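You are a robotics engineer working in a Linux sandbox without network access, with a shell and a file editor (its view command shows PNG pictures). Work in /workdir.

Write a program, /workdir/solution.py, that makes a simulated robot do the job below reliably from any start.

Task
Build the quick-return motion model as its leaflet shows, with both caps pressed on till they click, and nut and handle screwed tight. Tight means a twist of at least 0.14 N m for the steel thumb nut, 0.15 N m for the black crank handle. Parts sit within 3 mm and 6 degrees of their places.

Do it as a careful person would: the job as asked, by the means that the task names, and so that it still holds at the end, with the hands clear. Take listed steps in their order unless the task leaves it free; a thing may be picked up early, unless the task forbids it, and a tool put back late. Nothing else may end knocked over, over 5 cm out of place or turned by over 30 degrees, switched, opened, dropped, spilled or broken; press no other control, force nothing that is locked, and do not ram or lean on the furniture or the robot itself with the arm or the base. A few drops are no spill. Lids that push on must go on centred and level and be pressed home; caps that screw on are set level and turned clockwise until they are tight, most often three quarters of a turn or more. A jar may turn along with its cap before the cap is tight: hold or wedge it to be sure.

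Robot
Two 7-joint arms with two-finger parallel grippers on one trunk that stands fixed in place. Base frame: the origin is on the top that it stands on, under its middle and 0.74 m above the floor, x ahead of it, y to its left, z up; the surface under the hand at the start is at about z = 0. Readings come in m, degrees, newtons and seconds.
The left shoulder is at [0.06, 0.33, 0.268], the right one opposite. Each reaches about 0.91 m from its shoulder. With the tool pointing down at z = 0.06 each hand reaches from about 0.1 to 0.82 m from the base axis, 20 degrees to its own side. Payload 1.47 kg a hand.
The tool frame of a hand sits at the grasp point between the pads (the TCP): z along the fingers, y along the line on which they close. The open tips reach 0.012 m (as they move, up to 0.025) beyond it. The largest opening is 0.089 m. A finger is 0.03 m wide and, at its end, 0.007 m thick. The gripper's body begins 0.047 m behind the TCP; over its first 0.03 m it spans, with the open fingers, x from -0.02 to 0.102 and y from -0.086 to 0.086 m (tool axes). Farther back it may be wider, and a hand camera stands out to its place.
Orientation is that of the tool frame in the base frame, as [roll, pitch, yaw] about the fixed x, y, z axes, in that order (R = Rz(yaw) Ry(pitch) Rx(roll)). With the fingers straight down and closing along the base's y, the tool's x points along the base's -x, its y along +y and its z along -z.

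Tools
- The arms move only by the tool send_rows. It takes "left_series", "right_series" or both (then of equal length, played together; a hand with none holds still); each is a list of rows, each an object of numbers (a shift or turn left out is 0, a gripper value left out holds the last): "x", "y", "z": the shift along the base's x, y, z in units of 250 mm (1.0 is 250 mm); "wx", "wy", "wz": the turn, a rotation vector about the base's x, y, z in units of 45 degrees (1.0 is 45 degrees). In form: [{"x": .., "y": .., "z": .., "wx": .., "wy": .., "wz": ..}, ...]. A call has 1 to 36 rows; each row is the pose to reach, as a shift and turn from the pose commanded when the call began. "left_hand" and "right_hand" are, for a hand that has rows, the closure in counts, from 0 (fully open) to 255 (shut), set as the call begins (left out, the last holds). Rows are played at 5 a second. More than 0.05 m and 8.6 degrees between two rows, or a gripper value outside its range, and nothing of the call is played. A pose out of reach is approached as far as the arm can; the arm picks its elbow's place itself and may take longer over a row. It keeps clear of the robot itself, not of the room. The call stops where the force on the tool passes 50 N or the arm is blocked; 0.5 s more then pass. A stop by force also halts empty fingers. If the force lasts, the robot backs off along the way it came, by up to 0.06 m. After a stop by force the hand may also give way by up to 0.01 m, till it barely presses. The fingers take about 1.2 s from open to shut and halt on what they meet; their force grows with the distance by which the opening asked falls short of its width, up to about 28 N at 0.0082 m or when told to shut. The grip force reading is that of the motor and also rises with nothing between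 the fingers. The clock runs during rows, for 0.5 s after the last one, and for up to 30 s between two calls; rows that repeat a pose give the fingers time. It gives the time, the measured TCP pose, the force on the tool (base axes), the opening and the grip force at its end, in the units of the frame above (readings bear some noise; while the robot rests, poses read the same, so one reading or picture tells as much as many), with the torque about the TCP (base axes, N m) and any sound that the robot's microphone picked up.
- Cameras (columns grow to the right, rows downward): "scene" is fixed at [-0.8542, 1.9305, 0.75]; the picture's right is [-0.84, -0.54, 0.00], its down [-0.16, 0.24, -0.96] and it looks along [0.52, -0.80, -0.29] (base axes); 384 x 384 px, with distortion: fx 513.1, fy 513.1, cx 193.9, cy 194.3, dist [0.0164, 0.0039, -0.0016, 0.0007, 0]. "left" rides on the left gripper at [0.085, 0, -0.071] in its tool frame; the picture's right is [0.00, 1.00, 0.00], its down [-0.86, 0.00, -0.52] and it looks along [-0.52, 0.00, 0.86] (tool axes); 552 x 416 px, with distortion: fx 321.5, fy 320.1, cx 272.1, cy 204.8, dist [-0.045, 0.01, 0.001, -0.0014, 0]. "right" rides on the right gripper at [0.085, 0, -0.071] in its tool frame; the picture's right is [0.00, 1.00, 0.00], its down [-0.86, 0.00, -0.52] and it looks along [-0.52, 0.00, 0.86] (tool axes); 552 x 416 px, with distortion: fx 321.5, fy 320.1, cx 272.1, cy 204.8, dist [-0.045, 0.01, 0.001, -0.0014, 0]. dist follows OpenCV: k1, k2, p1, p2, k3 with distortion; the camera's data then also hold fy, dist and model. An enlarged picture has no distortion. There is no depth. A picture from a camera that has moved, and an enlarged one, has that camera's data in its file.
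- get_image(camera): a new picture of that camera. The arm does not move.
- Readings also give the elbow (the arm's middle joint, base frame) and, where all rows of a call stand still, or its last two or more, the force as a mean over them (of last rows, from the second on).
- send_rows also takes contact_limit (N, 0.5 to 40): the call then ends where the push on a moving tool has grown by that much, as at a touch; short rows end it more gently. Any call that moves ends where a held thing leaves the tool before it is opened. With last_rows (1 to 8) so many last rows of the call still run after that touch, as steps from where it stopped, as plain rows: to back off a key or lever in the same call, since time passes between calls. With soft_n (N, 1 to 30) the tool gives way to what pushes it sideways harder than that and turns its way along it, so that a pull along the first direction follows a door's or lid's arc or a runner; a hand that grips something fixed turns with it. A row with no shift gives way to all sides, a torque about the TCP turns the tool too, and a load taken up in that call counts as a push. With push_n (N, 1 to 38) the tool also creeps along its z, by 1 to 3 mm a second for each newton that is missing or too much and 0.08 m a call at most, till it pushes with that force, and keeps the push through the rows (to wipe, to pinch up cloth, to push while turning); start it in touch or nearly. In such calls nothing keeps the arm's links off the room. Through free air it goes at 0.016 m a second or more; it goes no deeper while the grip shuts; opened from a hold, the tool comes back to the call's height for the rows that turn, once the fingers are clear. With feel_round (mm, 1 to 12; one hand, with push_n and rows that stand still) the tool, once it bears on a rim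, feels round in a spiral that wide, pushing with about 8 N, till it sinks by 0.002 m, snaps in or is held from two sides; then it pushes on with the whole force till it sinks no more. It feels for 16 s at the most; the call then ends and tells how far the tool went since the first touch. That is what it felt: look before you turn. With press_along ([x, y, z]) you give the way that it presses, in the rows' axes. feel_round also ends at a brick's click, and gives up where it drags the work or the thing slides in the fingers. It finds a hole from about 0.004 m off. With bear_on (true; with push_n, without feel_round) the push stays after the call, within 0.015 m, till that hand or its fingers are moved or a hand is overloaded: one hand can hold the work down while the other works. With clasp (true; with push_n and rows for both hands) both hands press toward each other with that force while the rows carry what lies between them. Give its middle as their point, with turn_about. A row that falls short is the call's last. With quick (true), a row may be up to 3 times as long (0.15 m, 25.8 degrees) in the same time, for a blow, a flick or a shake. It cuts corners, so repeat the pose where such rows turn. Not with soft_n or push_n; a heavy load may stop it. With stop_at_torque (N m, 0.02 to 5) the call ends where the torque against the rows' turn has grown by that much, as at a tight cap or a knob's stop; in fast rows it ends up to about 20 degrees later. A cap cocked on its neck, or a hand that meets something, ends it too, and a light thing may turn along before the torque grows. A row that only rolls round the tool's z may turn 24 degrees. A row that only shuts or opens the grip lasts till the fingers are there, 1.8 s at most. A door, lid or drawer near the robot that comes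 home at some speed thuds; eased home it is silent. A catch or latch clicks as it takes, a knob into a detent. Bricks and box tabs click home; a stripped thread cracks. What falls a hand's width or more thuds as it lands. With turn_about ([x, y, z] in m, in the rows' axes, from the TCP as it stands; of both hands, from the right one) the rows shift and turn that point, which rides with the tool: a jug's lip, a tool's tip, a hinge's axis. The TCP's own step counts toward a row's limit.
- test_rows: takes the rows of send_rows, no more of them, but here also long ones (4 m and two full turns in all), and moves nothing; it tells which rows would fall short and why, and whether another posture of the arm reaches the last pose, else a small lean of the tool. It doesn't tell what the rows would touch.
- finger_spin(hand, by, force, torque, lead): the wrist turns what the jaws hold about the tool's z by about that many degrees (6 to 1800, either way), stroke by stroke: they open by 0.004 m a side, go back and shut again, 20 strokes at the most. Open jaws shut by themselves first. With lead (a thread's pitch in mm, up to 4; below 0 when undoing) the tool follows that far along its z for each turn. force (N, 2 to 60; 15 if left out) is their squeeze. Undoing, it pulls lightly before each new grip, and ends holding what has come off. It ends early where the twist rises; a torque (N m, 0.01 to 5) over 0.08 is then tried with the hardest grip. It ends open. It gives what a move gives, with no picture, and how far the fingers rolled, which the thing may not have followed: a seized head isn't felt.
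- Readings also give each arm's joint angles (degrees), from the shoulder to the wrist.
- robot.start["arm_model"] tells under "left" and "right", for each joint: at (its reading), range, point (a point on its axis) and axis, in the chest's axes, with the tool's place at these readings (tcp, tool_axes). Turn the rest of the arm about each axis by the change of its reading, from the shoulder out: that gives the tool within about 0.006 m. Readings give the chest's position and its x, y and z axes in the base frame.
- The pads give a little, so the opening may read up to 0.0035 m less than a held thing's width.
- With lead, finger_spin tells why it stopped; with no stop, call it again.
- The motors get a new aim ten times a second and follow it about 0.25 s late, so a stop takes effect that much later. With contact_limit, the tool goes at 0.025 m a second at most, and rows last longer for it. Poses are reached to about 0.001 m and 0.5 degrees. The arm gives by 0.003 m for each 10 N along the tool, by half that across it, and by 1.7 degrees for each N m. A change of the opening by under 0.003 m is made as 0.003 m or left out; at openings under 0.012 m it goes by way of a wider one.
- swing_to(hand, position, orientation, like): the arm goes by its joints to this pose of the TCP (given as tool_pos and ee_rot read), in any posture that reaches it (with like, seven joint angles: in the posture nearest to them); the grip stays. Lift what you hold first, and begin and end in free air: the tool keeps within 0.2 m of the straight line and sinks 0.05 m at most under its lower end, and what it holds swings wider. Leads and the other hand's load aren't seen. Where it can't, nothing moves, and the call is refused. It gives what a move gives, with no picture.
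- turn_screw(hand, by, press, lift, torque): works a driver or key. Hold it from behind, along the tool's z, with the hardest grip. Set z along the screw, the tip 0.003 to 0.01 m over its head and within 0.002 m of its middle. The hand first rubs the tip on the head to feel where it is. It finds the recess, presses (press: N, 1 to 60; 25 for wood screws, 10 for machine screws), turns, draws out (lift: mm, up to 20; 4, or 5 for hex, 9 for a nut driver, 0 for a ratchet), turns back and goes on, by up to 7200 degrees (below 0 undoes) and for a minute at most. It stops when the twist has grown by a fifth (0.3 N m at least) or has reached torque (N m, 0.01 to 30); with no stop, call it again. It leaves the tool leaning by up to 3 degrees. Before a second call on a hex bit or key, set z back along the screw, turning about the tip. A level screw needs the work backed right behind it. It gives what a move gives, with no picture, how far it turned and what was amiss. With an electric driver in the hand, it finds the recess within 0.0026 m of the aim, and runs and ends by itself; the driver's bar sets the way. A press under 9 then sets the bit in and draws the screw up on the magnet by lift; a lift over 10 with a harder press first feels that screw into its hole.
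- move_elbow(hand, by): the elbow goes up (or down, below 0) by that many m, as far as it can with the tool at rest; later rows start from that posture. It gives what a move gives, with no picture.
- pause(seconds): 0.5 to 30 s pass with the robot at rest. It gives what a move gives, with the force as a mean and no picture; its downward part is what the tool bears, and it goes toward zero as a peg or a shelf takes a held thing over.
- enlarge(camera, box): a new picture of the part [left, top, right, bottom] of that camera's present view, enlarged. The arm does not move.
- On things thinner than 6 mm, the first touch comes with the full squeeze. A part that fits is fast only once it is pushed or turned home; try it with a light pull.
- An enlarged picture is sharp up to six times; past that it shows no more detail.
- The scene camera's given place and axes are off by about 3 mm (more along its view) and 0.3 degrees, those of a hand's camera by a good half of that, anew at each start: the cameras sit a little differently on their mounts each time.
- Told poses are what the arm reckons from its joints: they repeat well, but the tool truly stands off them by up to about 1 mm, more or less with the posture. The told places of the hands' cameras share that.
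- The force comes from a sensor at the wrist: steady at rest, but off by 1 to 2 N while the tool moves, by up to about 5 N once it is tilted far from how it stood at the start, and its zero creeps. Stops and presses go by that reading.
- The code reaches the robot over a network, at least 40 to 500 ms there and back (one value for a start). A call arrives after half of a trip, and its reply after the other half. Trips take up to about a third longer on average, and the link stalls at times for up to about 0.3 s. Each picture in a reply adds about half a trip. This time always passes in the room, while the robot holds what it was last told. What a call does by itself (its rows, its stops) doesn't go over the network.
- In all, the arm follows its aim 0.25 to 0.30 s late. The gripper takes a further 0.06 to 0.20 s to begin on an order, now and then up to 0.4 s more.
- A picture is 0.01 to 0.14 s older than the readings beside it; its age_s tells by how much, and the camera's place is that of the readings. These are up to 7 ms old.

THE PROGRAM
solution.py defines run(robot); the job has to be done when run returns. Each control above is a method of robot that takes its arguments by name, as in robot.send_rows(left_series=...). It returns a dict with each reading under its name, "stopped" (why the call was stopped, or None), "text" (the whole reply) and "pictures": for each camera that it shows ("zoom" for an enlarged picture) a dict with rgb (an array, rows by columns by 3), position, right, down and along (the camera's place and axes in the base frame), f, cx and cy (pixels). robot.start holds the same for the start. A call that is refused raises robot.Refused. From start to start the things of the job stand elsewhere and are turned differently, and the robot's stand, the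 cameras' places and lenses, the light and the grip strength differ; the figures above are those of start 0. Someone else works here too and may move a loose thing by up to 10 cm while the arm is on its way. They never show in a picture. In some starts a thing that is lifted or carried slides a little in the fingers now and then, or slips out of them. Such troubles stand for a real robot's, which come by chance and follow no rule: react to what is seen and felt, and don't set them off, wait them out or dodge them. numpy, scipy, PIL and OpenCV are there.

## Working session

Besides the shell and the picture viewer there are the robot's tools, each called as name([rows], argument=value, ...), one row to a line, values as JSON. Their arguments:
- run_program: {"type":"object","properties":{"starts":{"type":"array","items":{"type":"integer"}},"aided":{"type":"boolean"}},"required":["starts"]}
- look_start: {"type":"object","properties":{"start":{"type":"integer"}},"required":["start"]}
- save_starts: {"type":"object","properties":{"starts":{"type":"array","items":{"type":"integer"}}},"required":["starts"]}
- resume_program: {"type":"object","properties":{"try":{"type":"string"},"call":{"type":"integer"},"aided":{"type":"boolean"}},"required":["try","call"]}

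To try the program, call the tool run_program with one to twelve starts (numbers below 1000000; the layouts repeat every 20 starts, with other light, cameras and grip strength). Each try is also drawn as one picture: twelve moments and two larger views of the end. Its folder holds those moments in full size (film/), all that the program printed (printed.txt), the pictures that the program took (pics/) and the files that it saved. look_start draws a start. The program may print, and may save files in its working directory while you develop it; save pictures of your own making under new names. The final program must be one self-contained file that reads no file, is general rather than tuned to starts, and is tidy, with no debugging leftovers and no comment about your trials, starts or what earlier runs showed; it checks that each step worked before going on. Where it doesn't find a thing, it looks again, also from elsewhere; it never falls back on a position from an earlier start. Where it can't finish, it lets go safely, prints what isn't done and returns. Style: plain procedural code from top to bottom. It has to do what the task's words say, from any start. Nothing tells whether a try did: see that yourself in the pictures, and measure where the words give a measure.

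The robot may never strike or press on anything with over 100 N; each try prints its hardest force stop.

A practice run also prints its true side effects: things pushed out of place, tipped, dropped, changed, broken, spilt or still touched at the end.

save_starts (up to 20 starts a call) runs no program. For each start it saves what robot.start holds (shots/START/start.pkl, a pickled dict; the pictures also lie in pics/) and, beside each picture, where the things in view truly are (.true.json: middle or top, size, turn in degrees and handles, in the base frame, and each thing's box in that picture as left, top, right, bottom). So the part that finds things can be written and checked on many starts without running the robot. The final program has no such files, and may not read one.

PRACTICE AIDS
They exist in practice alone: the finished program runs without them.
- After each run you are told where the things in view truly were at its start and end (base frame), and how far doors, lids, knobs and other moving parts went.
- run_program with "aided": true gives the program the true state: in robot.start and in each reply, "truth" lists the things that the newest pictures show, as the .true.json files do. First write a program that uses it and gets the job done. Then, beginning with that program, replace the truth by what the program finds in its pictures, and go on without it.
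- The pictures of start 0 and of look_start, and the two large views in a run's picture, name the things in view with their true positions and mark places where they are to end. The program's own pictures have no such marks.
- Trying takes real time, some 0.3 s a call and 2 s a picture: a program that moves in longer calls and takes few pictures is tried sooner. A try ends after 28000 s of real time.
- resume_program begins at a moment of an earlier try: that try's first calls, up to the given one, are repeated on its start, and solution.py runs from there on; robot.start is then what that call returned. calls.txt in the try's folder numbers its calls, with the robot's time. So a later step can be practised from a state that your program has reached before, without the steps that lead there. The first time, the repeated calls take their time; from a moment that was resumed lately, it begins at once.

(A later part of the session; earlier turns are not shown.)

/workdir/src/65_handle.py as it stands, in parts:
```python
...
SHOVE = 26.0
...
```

```bash
cd /workdir; tail -n 60 /tmp/mon.txt | awk 'NR%12==0' ; cat > dev/lg.sh <<'E'
#!/bin/bash
# lg.sh run from to : condensed log
awk -v a=$2 -v b=$3 '$1>=a && $1<=b' /workdir/runs/$1/log.txt | grep -v "adjust True" | sed "s/ cpu [0-9.]*$//; s/'contact_limit'/cl/; s/send_rows //; s/ M \[[^]]*\]//; s/  */ /g" | cut -c1-${4:-190}
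E
cat > dev/odd.sh <<'E'
#!/bin/bash
# anomalies of runs
for r in "$@"; do echo "== $r"; awk '/STEP/{step=$0; shown=0} /False|FAILED|SLIP|SHOVE|HAND_OVER|FIND_BOARD|put_down|leant|left the tool|Traceback|Error|blocked|plan None|END/{ if(!shown){print step; shown=1}; print }' /workdir/runs/$r/log.txt | sed "s/ cpu [0-9.]*$//; s/  */ /g" | cut -c1-${W:-130} | awk '{k=$3 $4 $5 $6; if(k==last){n++} else {if(n>1)print "   (x" n ")"; n=1; print}; last=k}' | head -${N:-25}; done
E
chmod +x dev/*.sh; N=22 dev/odd.sh 029_start0 029_start1 029_start2 029_start3 029_start8
```

```text
== 029_start0
 191 295 STEP guide rail 0
 194 299 TRAVEL FAILED right [ 370.3 -150.2 260. ] -> [ 284.3 -183.8 128.4] lean 21 yaw -2
 234 348 STEP guide rail 1
 256 378 . swing_to {'hand': 'right'} | stopped (right hand): the held thing left the tool {} z 78.4 F [0.0, -0.7, -0.4] M [0.08, 
 258 381 CLEAR_AFTER_SLIP None
 307 439 STEP ram 0
 314 448 TRAVEL FAILED right [ 211.6 -155.4 215.6] -> [ 216.2 -174.4 90.6] lean 0 yaw -5
 314 448 grip False w 88.5/26.0
 321 457 TRAVEL FAILED right [ 235.9 -179.4 216.5] -> [ 216.2 -174. 90.6] lean 0 yaw 85
 321 457 grip False w 88.5/44.0
 353 510 seated False e0.40 d [ 3.3 0.2 -0.3] truth vs seat err [-3.2 0.5 -0.7] tilt 0/0
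 426 626 STEP push cap 0
 448 671 put_down True [467. 19.3 80.5] lean 20
 487 734 STEP push cap 1
 509 775 put_down True [460. 50.8 80.2] lean 0
 654 1241 STEP curved arrow 0
 685 1290 END real 1833 cpu 170 rss 478
== 029_start1
 193 276 STEP guide rail 0
 196 280 TRAVEL FAILED right [ 370.2 -149.9 260. ] -> [ 296.3 -203.1 130.1] lean 21 yaw -7
 236 334 STEP guide rail 1
 268 394 HAND_OVER True
 321 465 STEP link 0
 367 558 seated False e0.13 d [-0.5 1.4 -2.7] truth vs seat err [ 7.5 -0.3 2.6] tilt 0/7
 413 631 seated False e0.18 d [-0.7 -0.2 -1.8] truth vs seat err [-3.5 -0.9 4.8] tilt 0/9
 461 704 seated False e0.13 d [ 0.3 -1.4 -1.2] truth vs seat err [-3.8 -0.3 4. ] tilt 0/8
 510 779 STEP push cap 0
 537 853 slide_on False short 0 height 7.3 goal z 78.5 err [-3.1 -0.4 -6.6] tilt 0/1
 543 858 seat False board e0.07 d[0. 0. 0.] ram e0.20 d[0. 0. 0.] link e0.03 d[0. 0. 0.]
 580 883 FIND_BOARD_AGAIN False
 584 891 seat False board e0.06 d[0. 0. 0.] ram e0.19 d[0. 0. 0.] link e0.03 d[0. 0. 0.]
 621 915 FIND_BOARD_AGAIN False
 625 923 seat False board e0.03 d[0. 0. 0.] ram e0.20 d[0. 0. 0.] link e0.03 d[0. 0. 0.]
 662 949 FIND_BOARD_AGAIN False
 666 958 seat False board e0.07 d[0. 0. 0.] ram e0.18 d[0. 0. 0.] link e0.03 d[0. 0. 0.]
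 703 982 FIND_BOARD_AGAIN False
 707 992 seat False board e0.05 d[0. 0. 0.] ram e0.19 d[0. 0. 0.] link e0.03 d[0. 0. 0.]
 744 1017 FIND_BOARD_AGAIN False
 748 1026 seat False board e0.04 d[0. 0. 0.] ram e0.19 d[0. 0. 0.] link e0.03 d[0. 0. 0.]
 785 1052 FIND_BOARD_AGAIN False
== 029_start2
 198 258 STEP slide block 0
 225 307 put_down True [378.8 305.2 89. ] lean 0
 446 621 STEP push cap 1
 467 660 put_down True [ 314.1 -223.8 60.2] lean 65
 555 877 STEP thumb nut 0
 563 891 TRAVEL FAILED right [226.3 355.6 122.6] -> [226.2 355.7 79.7] lean 0 yaw 75
 563 891 grip False w 88.8/21.4
 598 1113 STEP double arrow 0
 626 1156 TRAVEL FAILED right [125.4 37.7 143. ] -> [125.3 37.6 72.4] lean 30 yaw 93
 635 1172 put_down True [345.5 282.5 86.7] lean 30
 660 1230 put_down True [340. 325.6 88.7] lean 0
 684 1278 put_down True [339.7 325.1 89.1] lean 0
 708 1329 put_down True [339.4 326. 86.9] lean 0
 732 1376 put_down True [339.6 325.8 88.2] lean 0
 756 1422 put_down True [339.6 325.6 89.3] lean 0
 780 1473 put_down True [340.2 325.8 88. ] lean 0
 804 1520 put_down True [340.4 325.8 89.4] lean 0
 828 1567 put_down True [339.9 325.6 89.5] lean 0
 852 1616 put_down True [339.7 326. 88.7] lean 0
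 876 1663 put_down True [339.7 325.9 88.6] lean 0
 893 1697 FAILED double arrow
 893 1697 END real 2211 cpu 338 rss 452
== 029_start3
 74 111 inspect thumb nut False [525.8 307.3 9.2] s0.12 err [ 1.8 0.3 -0.8] tilt 90/42
   (x10)
 221 268 TRAVEL FAILED right [ 468.5 -240.3 386.7] -> [ 290.3 -166.1 130.4] lean 21 yaw 1
 225 275 inspect thumb nut False [ 336.6 -166. 16.8] s0.03 err [-187.4 -473. 6.8] tilt 90/42
   (x4)
 237 295 LOCATE False
 664 1036 STEP thumb nut 0
 677 1052 inspect thumb nut False [603.3 292.9 11. ] s0.02 err [ 79.3 -14.1 1. ] tilt 75/41
   (x12)
 827 1228 LOCATE False
 827 1228 FAILED thumb nut
 827 1228 END real 1690 cpu 265 rss 519
== 029_start8
 170 270 STEP slide block 0
 176 283 grip False w 88.9/20.0
 180 289 inspect slide block False [459. 414.4 8.8] s0.00 err [-71. -71.6 3.8] tilt 36/0
 217 344 STEP guide rail 0
 227 360 TRAVEL FAILED right [ 284.3 -266.2 215.8] -> [ 267.9 -253.9 80.8] lean 0 yaw -1
 227 360 grip False w 88.9/12.0
 236 372 TRAVEL FAILED right [ 284.4 -267. 215.3] -> [ 268.1 -253.9 80.8] lean 0 yaw 179
 236 372 grip False w 88.9/12.0
 392 635 STEP push cap 0
 433 711 seated False e0.11 d [ 0.4 -2.9 0.2] truth vs seat err [-0.6 2.7 -0.8] tilt 0/0
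 451 738 seat False board e0.24 d[0. 0. 0.] ram e0.17 d[0. 0. 0.] link e0.09 d[0. 0. 0.]
 466 751 FIND_BOARD_AGAIN True
 470 760 seat False board e0.42 d[0. 0. 0.] ram e0.13 d[0. 0. 0.] link e0.17 d[0. 0. 0.]
 485 773 FIND_BOARD_AGAIN True
 489 783 seat False board e0.36 d[0. 0. 0.] ram e0.09 d[0. 0. 0.] link e0.16 d[0. 0. 0.]
 504 795 FIND_BOARD_AGAIN True
 508 804 seat False board e0.32 d[0. 0. 0.] ram e0.08 d[0. 0. 0.] link e0.14 d[0. 0. 0.]
 523 817 FIND_BOARD_AGAIN True
 527 826 seat False board e0.28 d[0. 0. 0.] ram e0.15 d[0. 0. 0.] link e0.13 d[0. 0. 0.]
 542 838 FIND_BOARD_AGAIN True
 546 848 seat False board e0.34 d[0. 0. 0.] ram e0.10 d[0. 0. 0.] link e0.12 d[0. 0. 0.]
 561 860 FIND_BOARD_AGAIN True
```

```bash
cd /workdir; dev/lg.sh 029_start1 300 543 175 | grep -v "inspect\|advance\| plan \|grip True"; cat dev/show.py
```

```text
 303 441 load e0.58 d [-0.01, -0.03, 0.52] [-0.1 -0.1 -0. ] err [-0.3 -0.2 -2. ] tilt 0/0
 310 449 seat True board e0.55 d[-0.8 -0. -1.5] d arm e0.62 d[-2.2 -0.2 -1.4]
 312 452 load e0.57 d [0.02, -0.0, 0.0] [-0. 0.1 0. ] err [-0.8 -0.2 -2.1] tilt 0/0
 314 458 slide_on True short 1 height -1.3 goal z 54.7 err [ 0.5 -1.1 -2. ] tilt 0/0
 321 465 true_pose e0.62 d [-0.5 -0. -0.8] [0. 0.2 0. ] err [ 0. -1.1 -1.8] tilt 0/0 arm [0]
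 321 465 seated True e0.41 d [-0.4 -0.1 -0. ] truth vs seat err [ 0.5 -1.1 -1. ] tilt 0/0
 321 465 STEP link 0
 336 493 load e0.69 d [0.73, -0.1, -1.65] [-0.1 0.6 -0.2] err [-0.8 0.3 -0.2] tilt 0/0
 338 495 seat True board e0.67 d[-0.2 1.5 0.3]
 343 507 . {'push_n': 38, 'bear_on': True} | {} z 69.9 F [-13.1, 8.4, 37.7] w 0.0 yaw -29.9 
 343 507 steady True left height 1.0 [-13.1 8.4 37.7]
 348 511 seat True board e0.53 d[ 0.9 -1.4 0.2] d arm e0.57 d[ 1.3 -1.8 -0.2] ram e0.54 d[-0.1 -0.9 0.2]
 350 513 load e0.68 d [0.1, 0.01, -0.15] [0. 0.1 0.1] err [-0.9 -1.1 -1.3] tilt 0/0
 352 517 . {cl: 5} | row 9 (right hand): TOUCH {} z 81.4 F [0.6, -0.1, 0.7] w 17.9 yaw 12.3 
 353 520 . {'push_n': 10} | {} z 80.3 F [-0.6, -1.0, 9.6] w 17.9 yaw 12.3 
 354 528 . {'push_n': 10, 'feel_round': 3} | row 1 (right hand): it sank and bears again, or is held from two sides {'the right tool went since the first touch': '[-0.0063, -0
 355 530 . {'push_n': 10} | {} z 74.3 F [-2.8, -3.6, 9.7] w 17.9 yaw 12.7 
 356 544 . {'push_n': 10, 'feel_round': 3} | row 1 (right hand): it sank and bears again, or is held from two sides {'the right tool went since the first touch': '[-0.0055, -0
 356 544 slide_on True short 0 height -0.6 goal z 67.9 err [ 7.5 -0.3 -0.4] tilt 0/2
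 367 558 true_pose e0.26 d [-0.5 1.4 -2.7] [-1.8 2.4 0.6] err [ 7. 1. -0.1] tilt 3/7 arm [5]
 367 558 seated False e0.13 d [-0.5 1.4 -2.7] truth vs seat err [ 7.5 -0.3 2.6] tilt 0/7
 383 583 load e0.68 d [-0.03, -0.07, 0.11] [-0. 0.3 0.1] err [0.8 0. 0.4] tilt 6/7
 385 586 seat True board e0.67 d[-0.5 0.8 0.2]
 390 598 . {'push_n': 38, 'bear_on': True} | {} z 69.8 F [-14.3, 9.7, 39.9] w 0.0 yaw -30.4 
 390 598 steady True left height 0.8 [-14.3 9.7 39.9]
 396 602 seat True board e0.55 d[ 1.1 -0.8 -0.1] d arm e0.66 d[ 2.7 -1.2 -0.1] ram e0.26 d[ 0.6 -2.2 -1.1]
 398 606 load e0.72 d [-0.02, 0.03, 0.03] [ 0. 0. -0.1] err [ 0.2 -0.2 -0.6] tilt 0/0
 400 610 . {cl: 5} | row 10 (right hand): TOUCH {} z 84.4 F [0.2, -0.2, 0.2] w 17.9 yaw 12.8 
 401 613 . {'push_n': 10} | {} z 84.3 F [-0.4, -0.5, 8.4] w 17.9 yaw 12.8 
 402 618 . {'push_n': 10, 'feel_round': 3} | row 1 (right hand): it sank and bears again, or is held from two sides {'the right tool went since the first touch': '[0.0026, -0.
 402 618 slide_on True short 0 height -1.3 goal z 70.6 err [-3.5 -0.9 0.8] tilt 0/0
 413 631 true_pose e0.22 d [-0.7 -0.2 -1.8] [ 0. -0.5 0.6] err [-4.2 -1.1 3. ] tilt 1/9 arm [7]
 413 631 seated False e0.18 d [-0.7 -0.2 -1.8] truth vs seat err [-3.5 -0.9 4.8] tilt 0/9
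 430 657 load e0.69 d [-0.07, -0.06, 0.19] [-0. 0.2 0. ] err [-0.2 -0.9 -1.2] tilt 8/9
 432 661 seat True board e0.59 d[-0.5 -0.3 0.1]
 436 670 . {cl: 8} | row 15 (left hand): TOUCH {} z 69.9 F [-0.4, 0.3, 0.1] w 0.0 yaw 60.6 
 437 673 . {'push_n': 38, 'bear_on': True} | {} z 69.8 F [-15.0, 10.8, 38.1] w 0.0 yaw 60.6 
 437 673 steady True left height 0.8 [-15. 10.8 38.1]
 443 676 seat True board e0.68 d[-0.2 -0.1 -0.8] d arm e0.69 d[ 0.8 -0.3 -0.5] ram e0.24 d[-0.4 0.1 -0.8]
 446 678 load e0.69 d [-0.06, -0.02, 0.15] [ 0. -0.2 -0.1] err [-0.5 -1.3 -1.5] tilt 0/1
 448 683 . {cl: 5} | row 9 (right hand): TOUCH {} z 80.2 F [1.0, -0.8, 0.4] w 17.7 yaw 12.4 
 449 685 . {'push_n': 10} | {} z 79.5 F [0.0, -2.5, 9.0] w 17.7 yaw 12.3 
 450 692 . {'push_n': 10, 'feel_round': 3} | row 1 (right hand): it sank and bears again, or is held from two sides {'the right tool went since the first touch': '[0.0013, -0.
 450 692 slide_on True short 0 height -1.8 goal z 66.0 err [-2.8 -0.3 -0. ] tilt 0/1
 461 704 true_pose e0.22 d [ 0.3 -1.4 -1.2] [0.1 0.1 1.3] err [-3.5 -1.7 2.8] tilt 0/8 arm [7]
 461 704 seated False e0.13 d [ 0.3 -1.4 -1.2] truth vs seat err [-3.8 -0.3 4. ] tilt 0/8
 479 732 load e0.69 d [-0.15, -0.06, -0.39] [ 0. -0.2 -0. ] err [-0.6 -0.6 -0.3] tilt 8/8
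 481 736 seat True board e0.53 d[0. 0. 0.2]
 485 745 . {cl: 8} | row 15 (left hand): TOUCH {} z 70.0 F [0.0, 0.4, -0.1] w 0.0 yaw 60.3 
 486 748 . {'push_n': 38, 'bear_on': True} | {} z 69.9 F [-14.7, 10.7, 37.9] w 0.0 yaw 60.7 
 486 748 steady True left height 1.4 [-14.7 10.7 37.9]
 492 752 seat True board e0.65 d[ 0.5 -0.4 -0.2] d arm e0.70 d[ 0.7 -0.2 -0.3] ram e0.21 d[ 0.3 0.8 -0.7]
 495 754 load e0.70 d [0.01, -0.0, 0.15] [-0. -0.1 0. ] err [ 0.2 -0.5 -1.4] tilt 0/1
 497 759 . {cl: 5} | row 11 (right hand): TOUCH {} z 78.4 F [0.4, -0.7, 1.3] w 17.7 yaw 11.8 
 498 762 . {'push_n': 10} | {} z 76.8 F [0.0, -2.1, 9.4] w 17.7 yaw 11.7 
 499 767 . {'push_n': 10, 'feel_round': 3} | row 1 (right hand): it sank and bears again, or is held from two sides {'the right tool went since the first touch': '[-0.0004, 0.
 499 767 slide_on True short 0 height -1.0 goal z 65.2 err [-0.1 -1.9 -0. ] tilt 0/1
 510 779 true_pose e0.44 d [ 1.5 0.9 -1.2] [-0.2 0.9 -1.2] err [ 0.4 -1. 2.8] tilt 1/9 arm [7]
 510 779 seated True e0.30 d [ 1.5 0.9 -0. ] truth vs seat err [-1.1 -1.9 4. ] tilt 0/9
 510 779 STEP push cap 0
 524 801 load e0.72 d [0.12, 0.0, 0.13] [0. 0.1 0. ] err [-0.1 0.5 0.5] tilt 0/0
 529 808 seat True board e0.55 d[ 1.3 0.4 -0. ] ram e0.23 d[0.6 0.9 0. ] link e0.51 d[1.1 0.3 0.3]
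 531 810 load e0.72 d [-0.01, 0.01, 0.02] [ 0. 0.1 -0. ] err [ 0.2 -0.3 1. ] tilt 0/0
 533 814 . {cl: 5} | row 8 (left hand): TOUCH {} z 86.0 F [-0.1, -0.7, 0.2] w 15.6 yaw -57.5 
 534 817 . {'push_n': 10} | {} z 85.6 F [-1.1, 0.8, 11.2] w 15.6 yaw -57.5 
 535 834 . {'push_n': 10, 'feel_round': 3} | {'the left tool went since the first touch': '[0.0031, 0.0018, 0.0006]'} z 86.2 F [-3.2, -2.5, 8.5] w 15.6 yaw -55.9 
 536 836 . {'push_n': 10} | {} z 85.8 F [-1.9, -4.2, 9.3] w 15.6 yaw -56.9 
 537 853 . {'push_n': 10, 'feel_round': 3} | {'the left tool went since the first touch': '[-0.0003, 0.0009, -0.0001]'} z 85.8 F [-1.9, -3.9, 9.4] w 15.6 yaw -61.6 
 537 853 slide_on False short 0 height 7.3 goal z 78.5 err [-3.1 -0.4 -6.6] tilt 0/1
 539 855 load e0.71 d [0.03, 0.0, 0.02] [ 0. 0.6 -0. ] err [ 0.9 -0. 1.4] tilt 1/1
 543 858 seat False board e0.07 d[0. 0. 0.] ram e0.20 d[0. 0. 0.] link e0.03 d[0. 0. 0.]
import sys,cv2,numpy as np,glob
# show.py run pattern... : stacks overlays
fs=[f for p in sys.argv[2:] for f in sorted(glob.glob(glob.glob('/workdir/runs/%s*'%sys.argv[1])[0]+'/'+p+'*') if '/' in p else sorted(glob.glob(glob.glob('/workdir/runs/%s'%sys.argv[1])[0]+'/s*'+p+'*.jpg')))]
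ims=[cv2.imread(f) for f in fs]; rows=[[]]; W=1300
for f,i in zip(fs,ims):
    if i.shape[1]>W: i=cv2.resize(i,None,fx=W/i.shape[1],fy=W/i.shape[1],interpolation=cv2.INTER_AREA)
    cv2.putText(i,f.split('/')[-1][:22],(4,16),0,0.5,(255,0,255),1)
    if sum(j.shape[1] for j in rows[-1])+i.shape[1]>W: rows.append([])
    rows[-1].append(i)
out=[]
for r in rows:
    H=max(i.shape[0] for i in r); r=np.hstack([cv2.copyMakeBorder(i,0,H-i.shape[0],0,0,0) for i in r]); out.append(cv2.copyMakeBorder(r,0,0,0,W-r.shape[1],0))
cv2.imwrite('/workdir/v/a.png',np.vstack(out)); print(len(fs),np.vstack(out).shape)
```

```bash
cd /workdir; python3 dev/show.py 029_start1 0348_seat 0367_seated 0396_seat
```

```text
3 (2289, 1300, 3)
```

View /workdir/v/a.png

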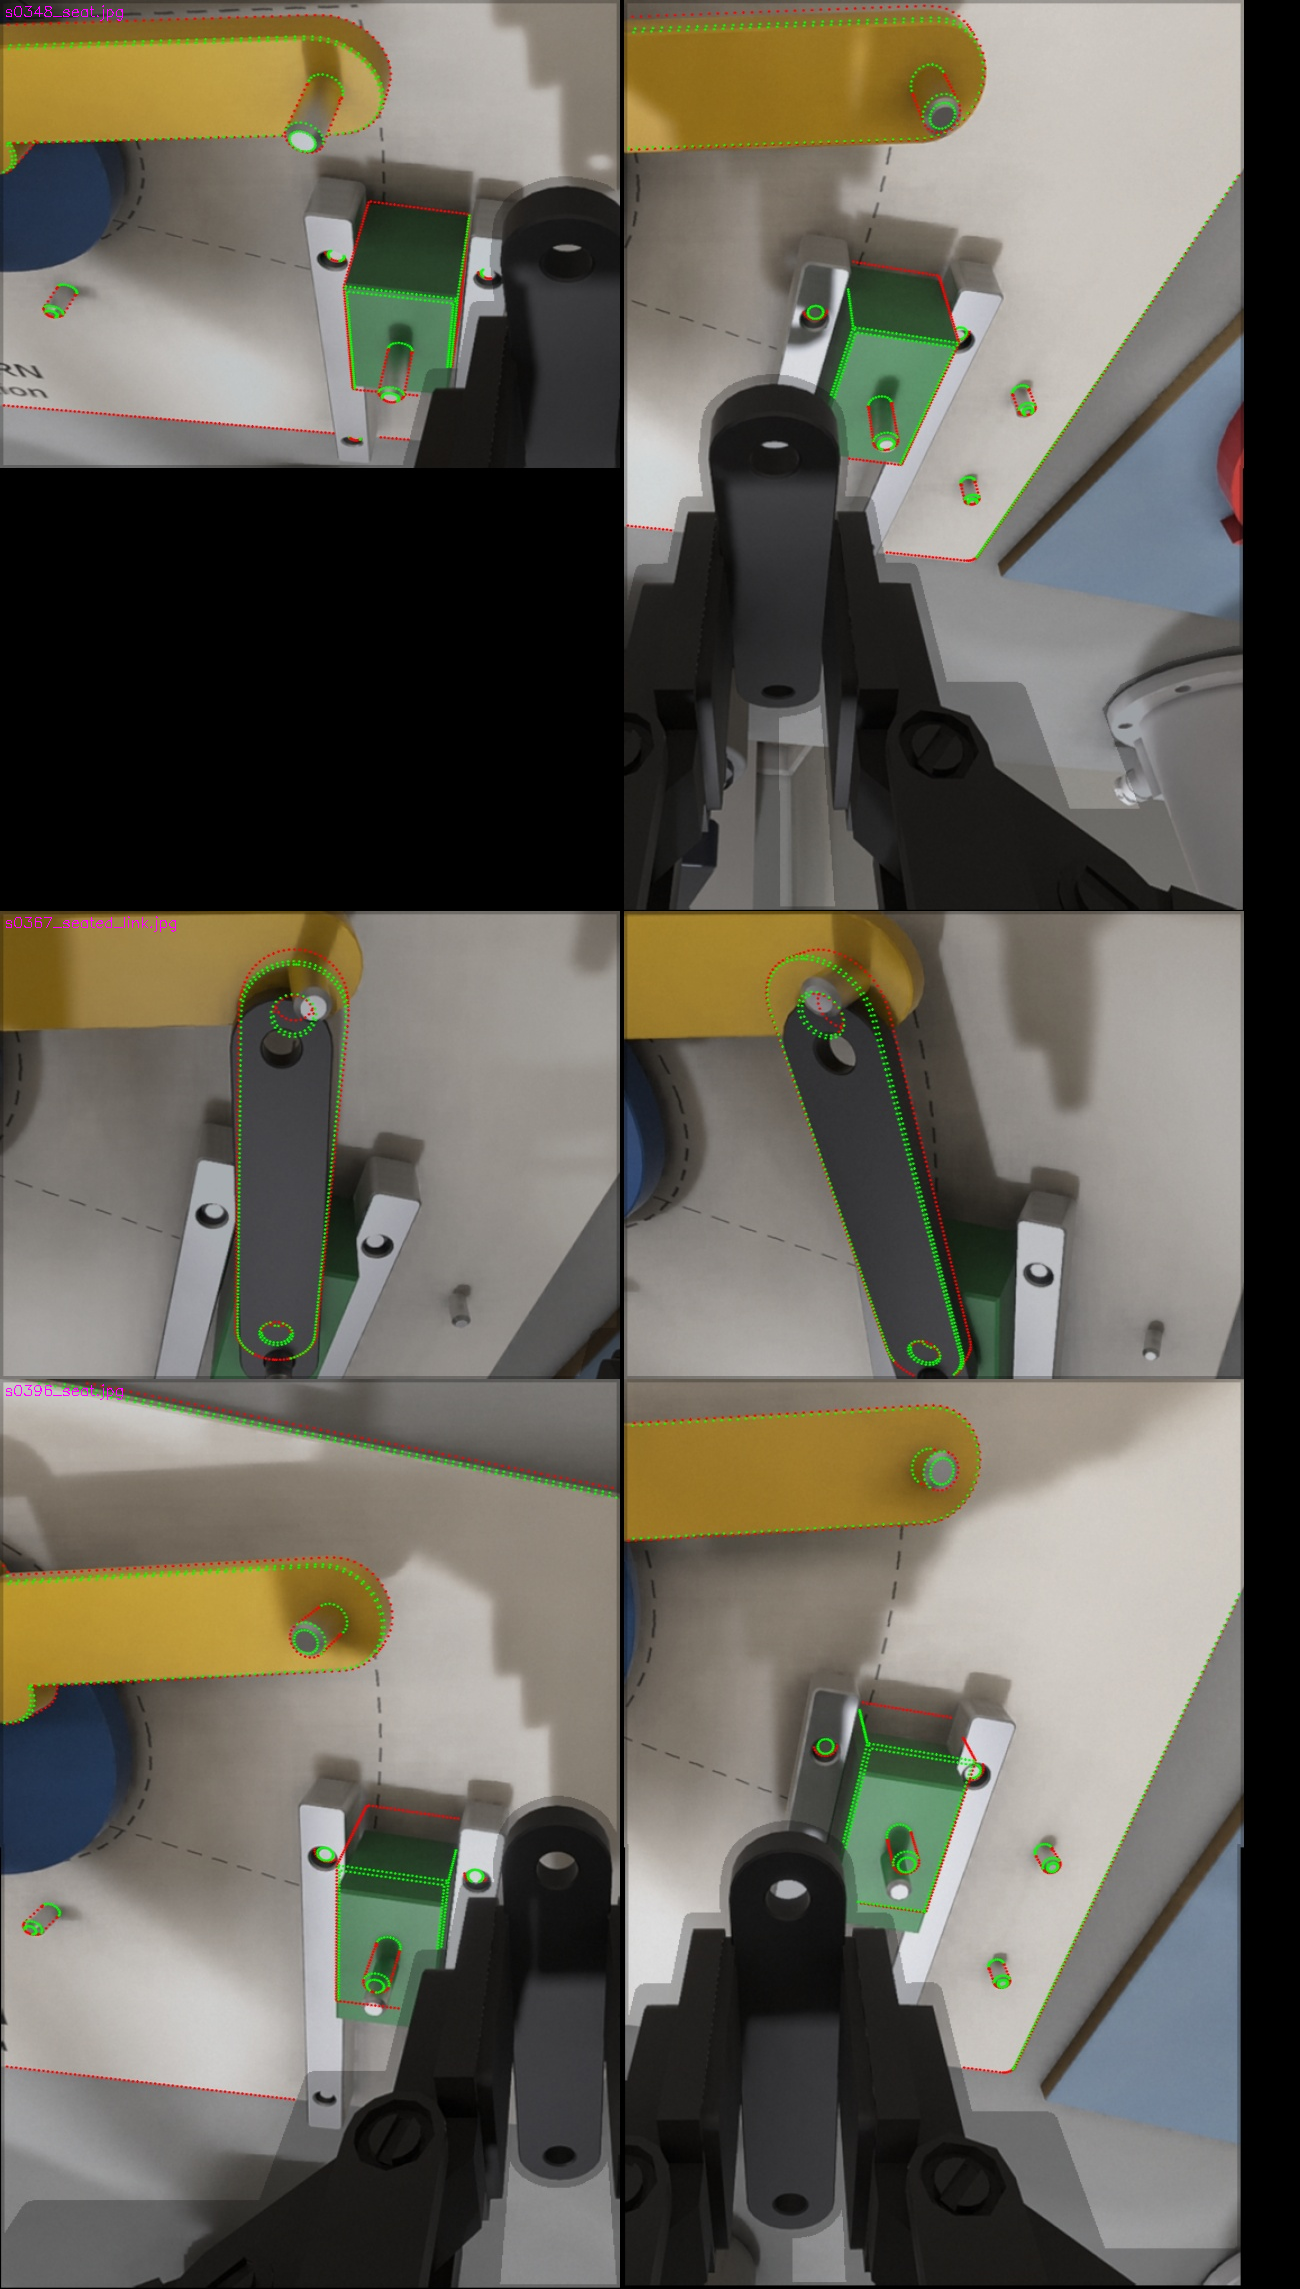

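```bash
cd /workdir; dev/lg.sh 029_start2 598 645 | grep -v "advance\|load e"; echo; dev/lg.sh 029_start0 307 353 | grep -v "load e"; echo; dev/lg.sh 029_start8 217 246 | grep -v "load e"; python3 dev/show.py 029_start3 0074_insp 0353_none
```

```text
 598 1113 true_pose e0.57 d [ 0.5 -0.2 0.3] [ 0.3 -0.2 0. ] err [0.1 0.2 0.5] tilt 0/0 arm [0]
 598 1113 seated True e0.20 d [ 0.4 -0.4 0. ] truth vs seat err [-0.4 0.4 0.2] tilt 0/0
 598 1113 STEP double arrow 0
 603 1117 inspect double arrow True [ 475.7 -395.8 15.2] s0.68 err [0.7 0.2 1.2] tilt 0/0
 603 1117 plan right cost 5.50 open +18 pitch 30 lean 30 yaw -60 at [-9. -0. 10.1]
 610 1142 grip True w 12.8/13.0
 617 1151 seat True board e0.60 d[ 0. -0.6 0. ]
 618 1151 REFUSED swing_to it found no way there; nothing moved
 620 1153 REFUSED swing_to it found no way there; nothing moved
 621 1153 REFUSED swing_to it found no way there; nothing moved
 623 1154 REFUSED swing_to it found no way there; nothing moved
 624 1154 REFUSED swing_to it found no way there; nothing moved
 626 1156 REFUSED swing_to it found no way there; nothing moved
 626 1156 TRAVEL FAILED right [125.4 37.7 143. ] -> [125.3 37.6 72.4] lean 30 yaw 93
 627 1156 REFUSED swing_to it found no way there; nothing moved
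 635 1172 put_down True [345.5 282.5 86.7] lean 30
 641 1179 inspect double arrow True [340.3 326.4 13.7] s0.77 err [ 0.3 0.4 -0.3] tilt 0/0
 641 1179 plan left cost 1.02 open +18 pitch 0 lean 0 yaw -83 at [0. 0. 1.5]

 307 439 true_pose e0.57 d [0.3 0.3 0.8] [-0.6 -0.4 -0.1] err [0. 0.3 0.1] tilt 1/0 arm [0]
 307 439 seated True e0.40 d [-0.1 0.3 0. ] truth vs seat err [-0.2 0.1 -0.7] tilt 0/0
 307 439 STEP ram 0
 311 445 inspect ram True [ 216.2 -174.4 28.8] s0.59 err [ 0.2 -0.4 -1.2] tilt 0/0
 311 445 plan right cost 0.88 open +18 pitch 0 lean 0 yaw -5 at [ 0. 0. 13.5]
 312 445 REFUSED swing_to it found no way there; nothing moved
 314 448 REFUSED swing_to it found no way there; nothing moved
 314 448 TRAVEL FAILED right [ 211.6 -155.4 215.6] -> [ 216.2 -174.4 90.6] lean 0 yaw -5
 314 448 grip False w 88.5/26.0
 318 453 inspect ram True [ 216.1 -174. 30.2] s0.56 err [0.1 0. 0.2] tilt 0/0
 318 453 plan right cost 1.01 open +18 pitch 0 lean 0 yaw 85 at [ 0. 0. 13.5]
 319 453 REFUSED swing_to it found no way there; nothing moved
 321 457 REFUSED swing_to it found no way there; nothing moved
 321 457 TRAVEL FAILED right [ 235.9 -179.4 216.5] -> [ 216.2 -174. 90.6] lean 0 yaw 85
 321 457 grip False w 88.5/44.0
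 325 462 inspect ram True [ 216.2 -173.8 29.8] s0.59 err [ 0.2 0.2 -0.2] tilt 0/0
 325 462 plan left cost 1.08 open +18 pitch 0 lean 0 yaw -95 at [ 0. 0. 13.5]
 332 476 advance left 0.6 F [-0.5 0.3 0. ] off [0.0, 0.31]
 333 478 grip True w 44.1/44.0
 340 487 seat True board e0.61 d[0.2 0.3 0. ] d arm e0.64 d[ 0. 0. -0.1]
 344 494 . {cl: 5} | row 12 (left hand): TOUCH {} z 67.8 F [-0.6, 0.3, 0.6] w 44.1 yaw -90.7 
 344 494 advance left 13.7 F [-0.6 0.3 0.6] off [0.41, 0.16]
 345 497 . {'push_n': 10} | {} z 67.6 F [-1.6, 2.5, 8.1] w 44.1 yaw -90.7 
 346 502 . {'push_n': 10, 'feel_round': 3} | row 1 (left hand): it sank and bears again, or is held from two sides {'the left tool went since the first touch': '[0.0016, 0.0032, -0.013]'} z 
 346 502 slide_on True short 0 height -1.6 goal z 56.1 err [-3.2 -0.5 -1.7] tilt 0/2
 353 510 true_pose e0.61 d [ 3.3 0.2 -0.3] [-0.1 0.1 0.5] err [ 0.1 0.7 -1. ] tilt 0/0 arm [0]
 353 510 seated False e0.40 d [ 3.3 0.2 -0.3] truth vs seat err [-3.2 0.5 -0.7] tilt 0/0

 217 344 true_pose e0.71 d [ 0.1 0.3 -0.8] [ 0.1 -0.4 -0.5] err [ 0.1 -0.3 -0.5] tilt 0/0 arm [0]
 217 344 seated True e0.31 d [-0.2 -0.2 -0. ] truth vs seat err [ 0.1 -0.6 0.4] tilt 0/0
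 217 344 STEP guide rail 0
 224 354 inspect guide rail True [ 267.8 -253.9 14.9] s0.55 err [-0.2 0.1 -0.1] tilt 0/0
 224 354 plan right cost 0.92 open +18 pitch 0 lean 0 yaw -1 at [0. 0. 2.5]
 225 354 REFUSED swing_to it found no way there; nothing moved
 227 360 REFUSED swing_to it found no way there; nothing moved
 227 360 TRAVEL FAILED right [ 284.3 -266.2 215.8] -> [ 267.9 -253.9 80.8] lean 0 yaw -1
 227 360 grip False w 88.9/12.0
 233 366 inspect guide rail True [ 268.1 -254. 14.9] s0.57 err [ 0.1 0. -0.1] tilt 0/0
 233 366 plan right cost 1.47 open +18 pitch 0 lean 0 yaw 179 at [0. 0. 2.5]
 234 366 REFUSED swing_to it found no way there; nothing moved
 236 372 REFUSED swing_to it found no way there; nothing moved
 236 372 TRAVEL FAILED right [ 284.4 -267. 215.3] -> [ 268.1 -253.9 80.8] lean 0 yaw 179
 236 372 grip False w 88.9/12.0
 242 378 inspect guide rail True [ 268.1 -254. 13.9] s0.51 err [ 0.1 -0. -1.1] tilt 0/0
 242 378 plan left cost 1.75 open +18 pitch 0 lean 0 yaw -1 at [0. 0. 3.5]
1 (468, 1300, 3)
```

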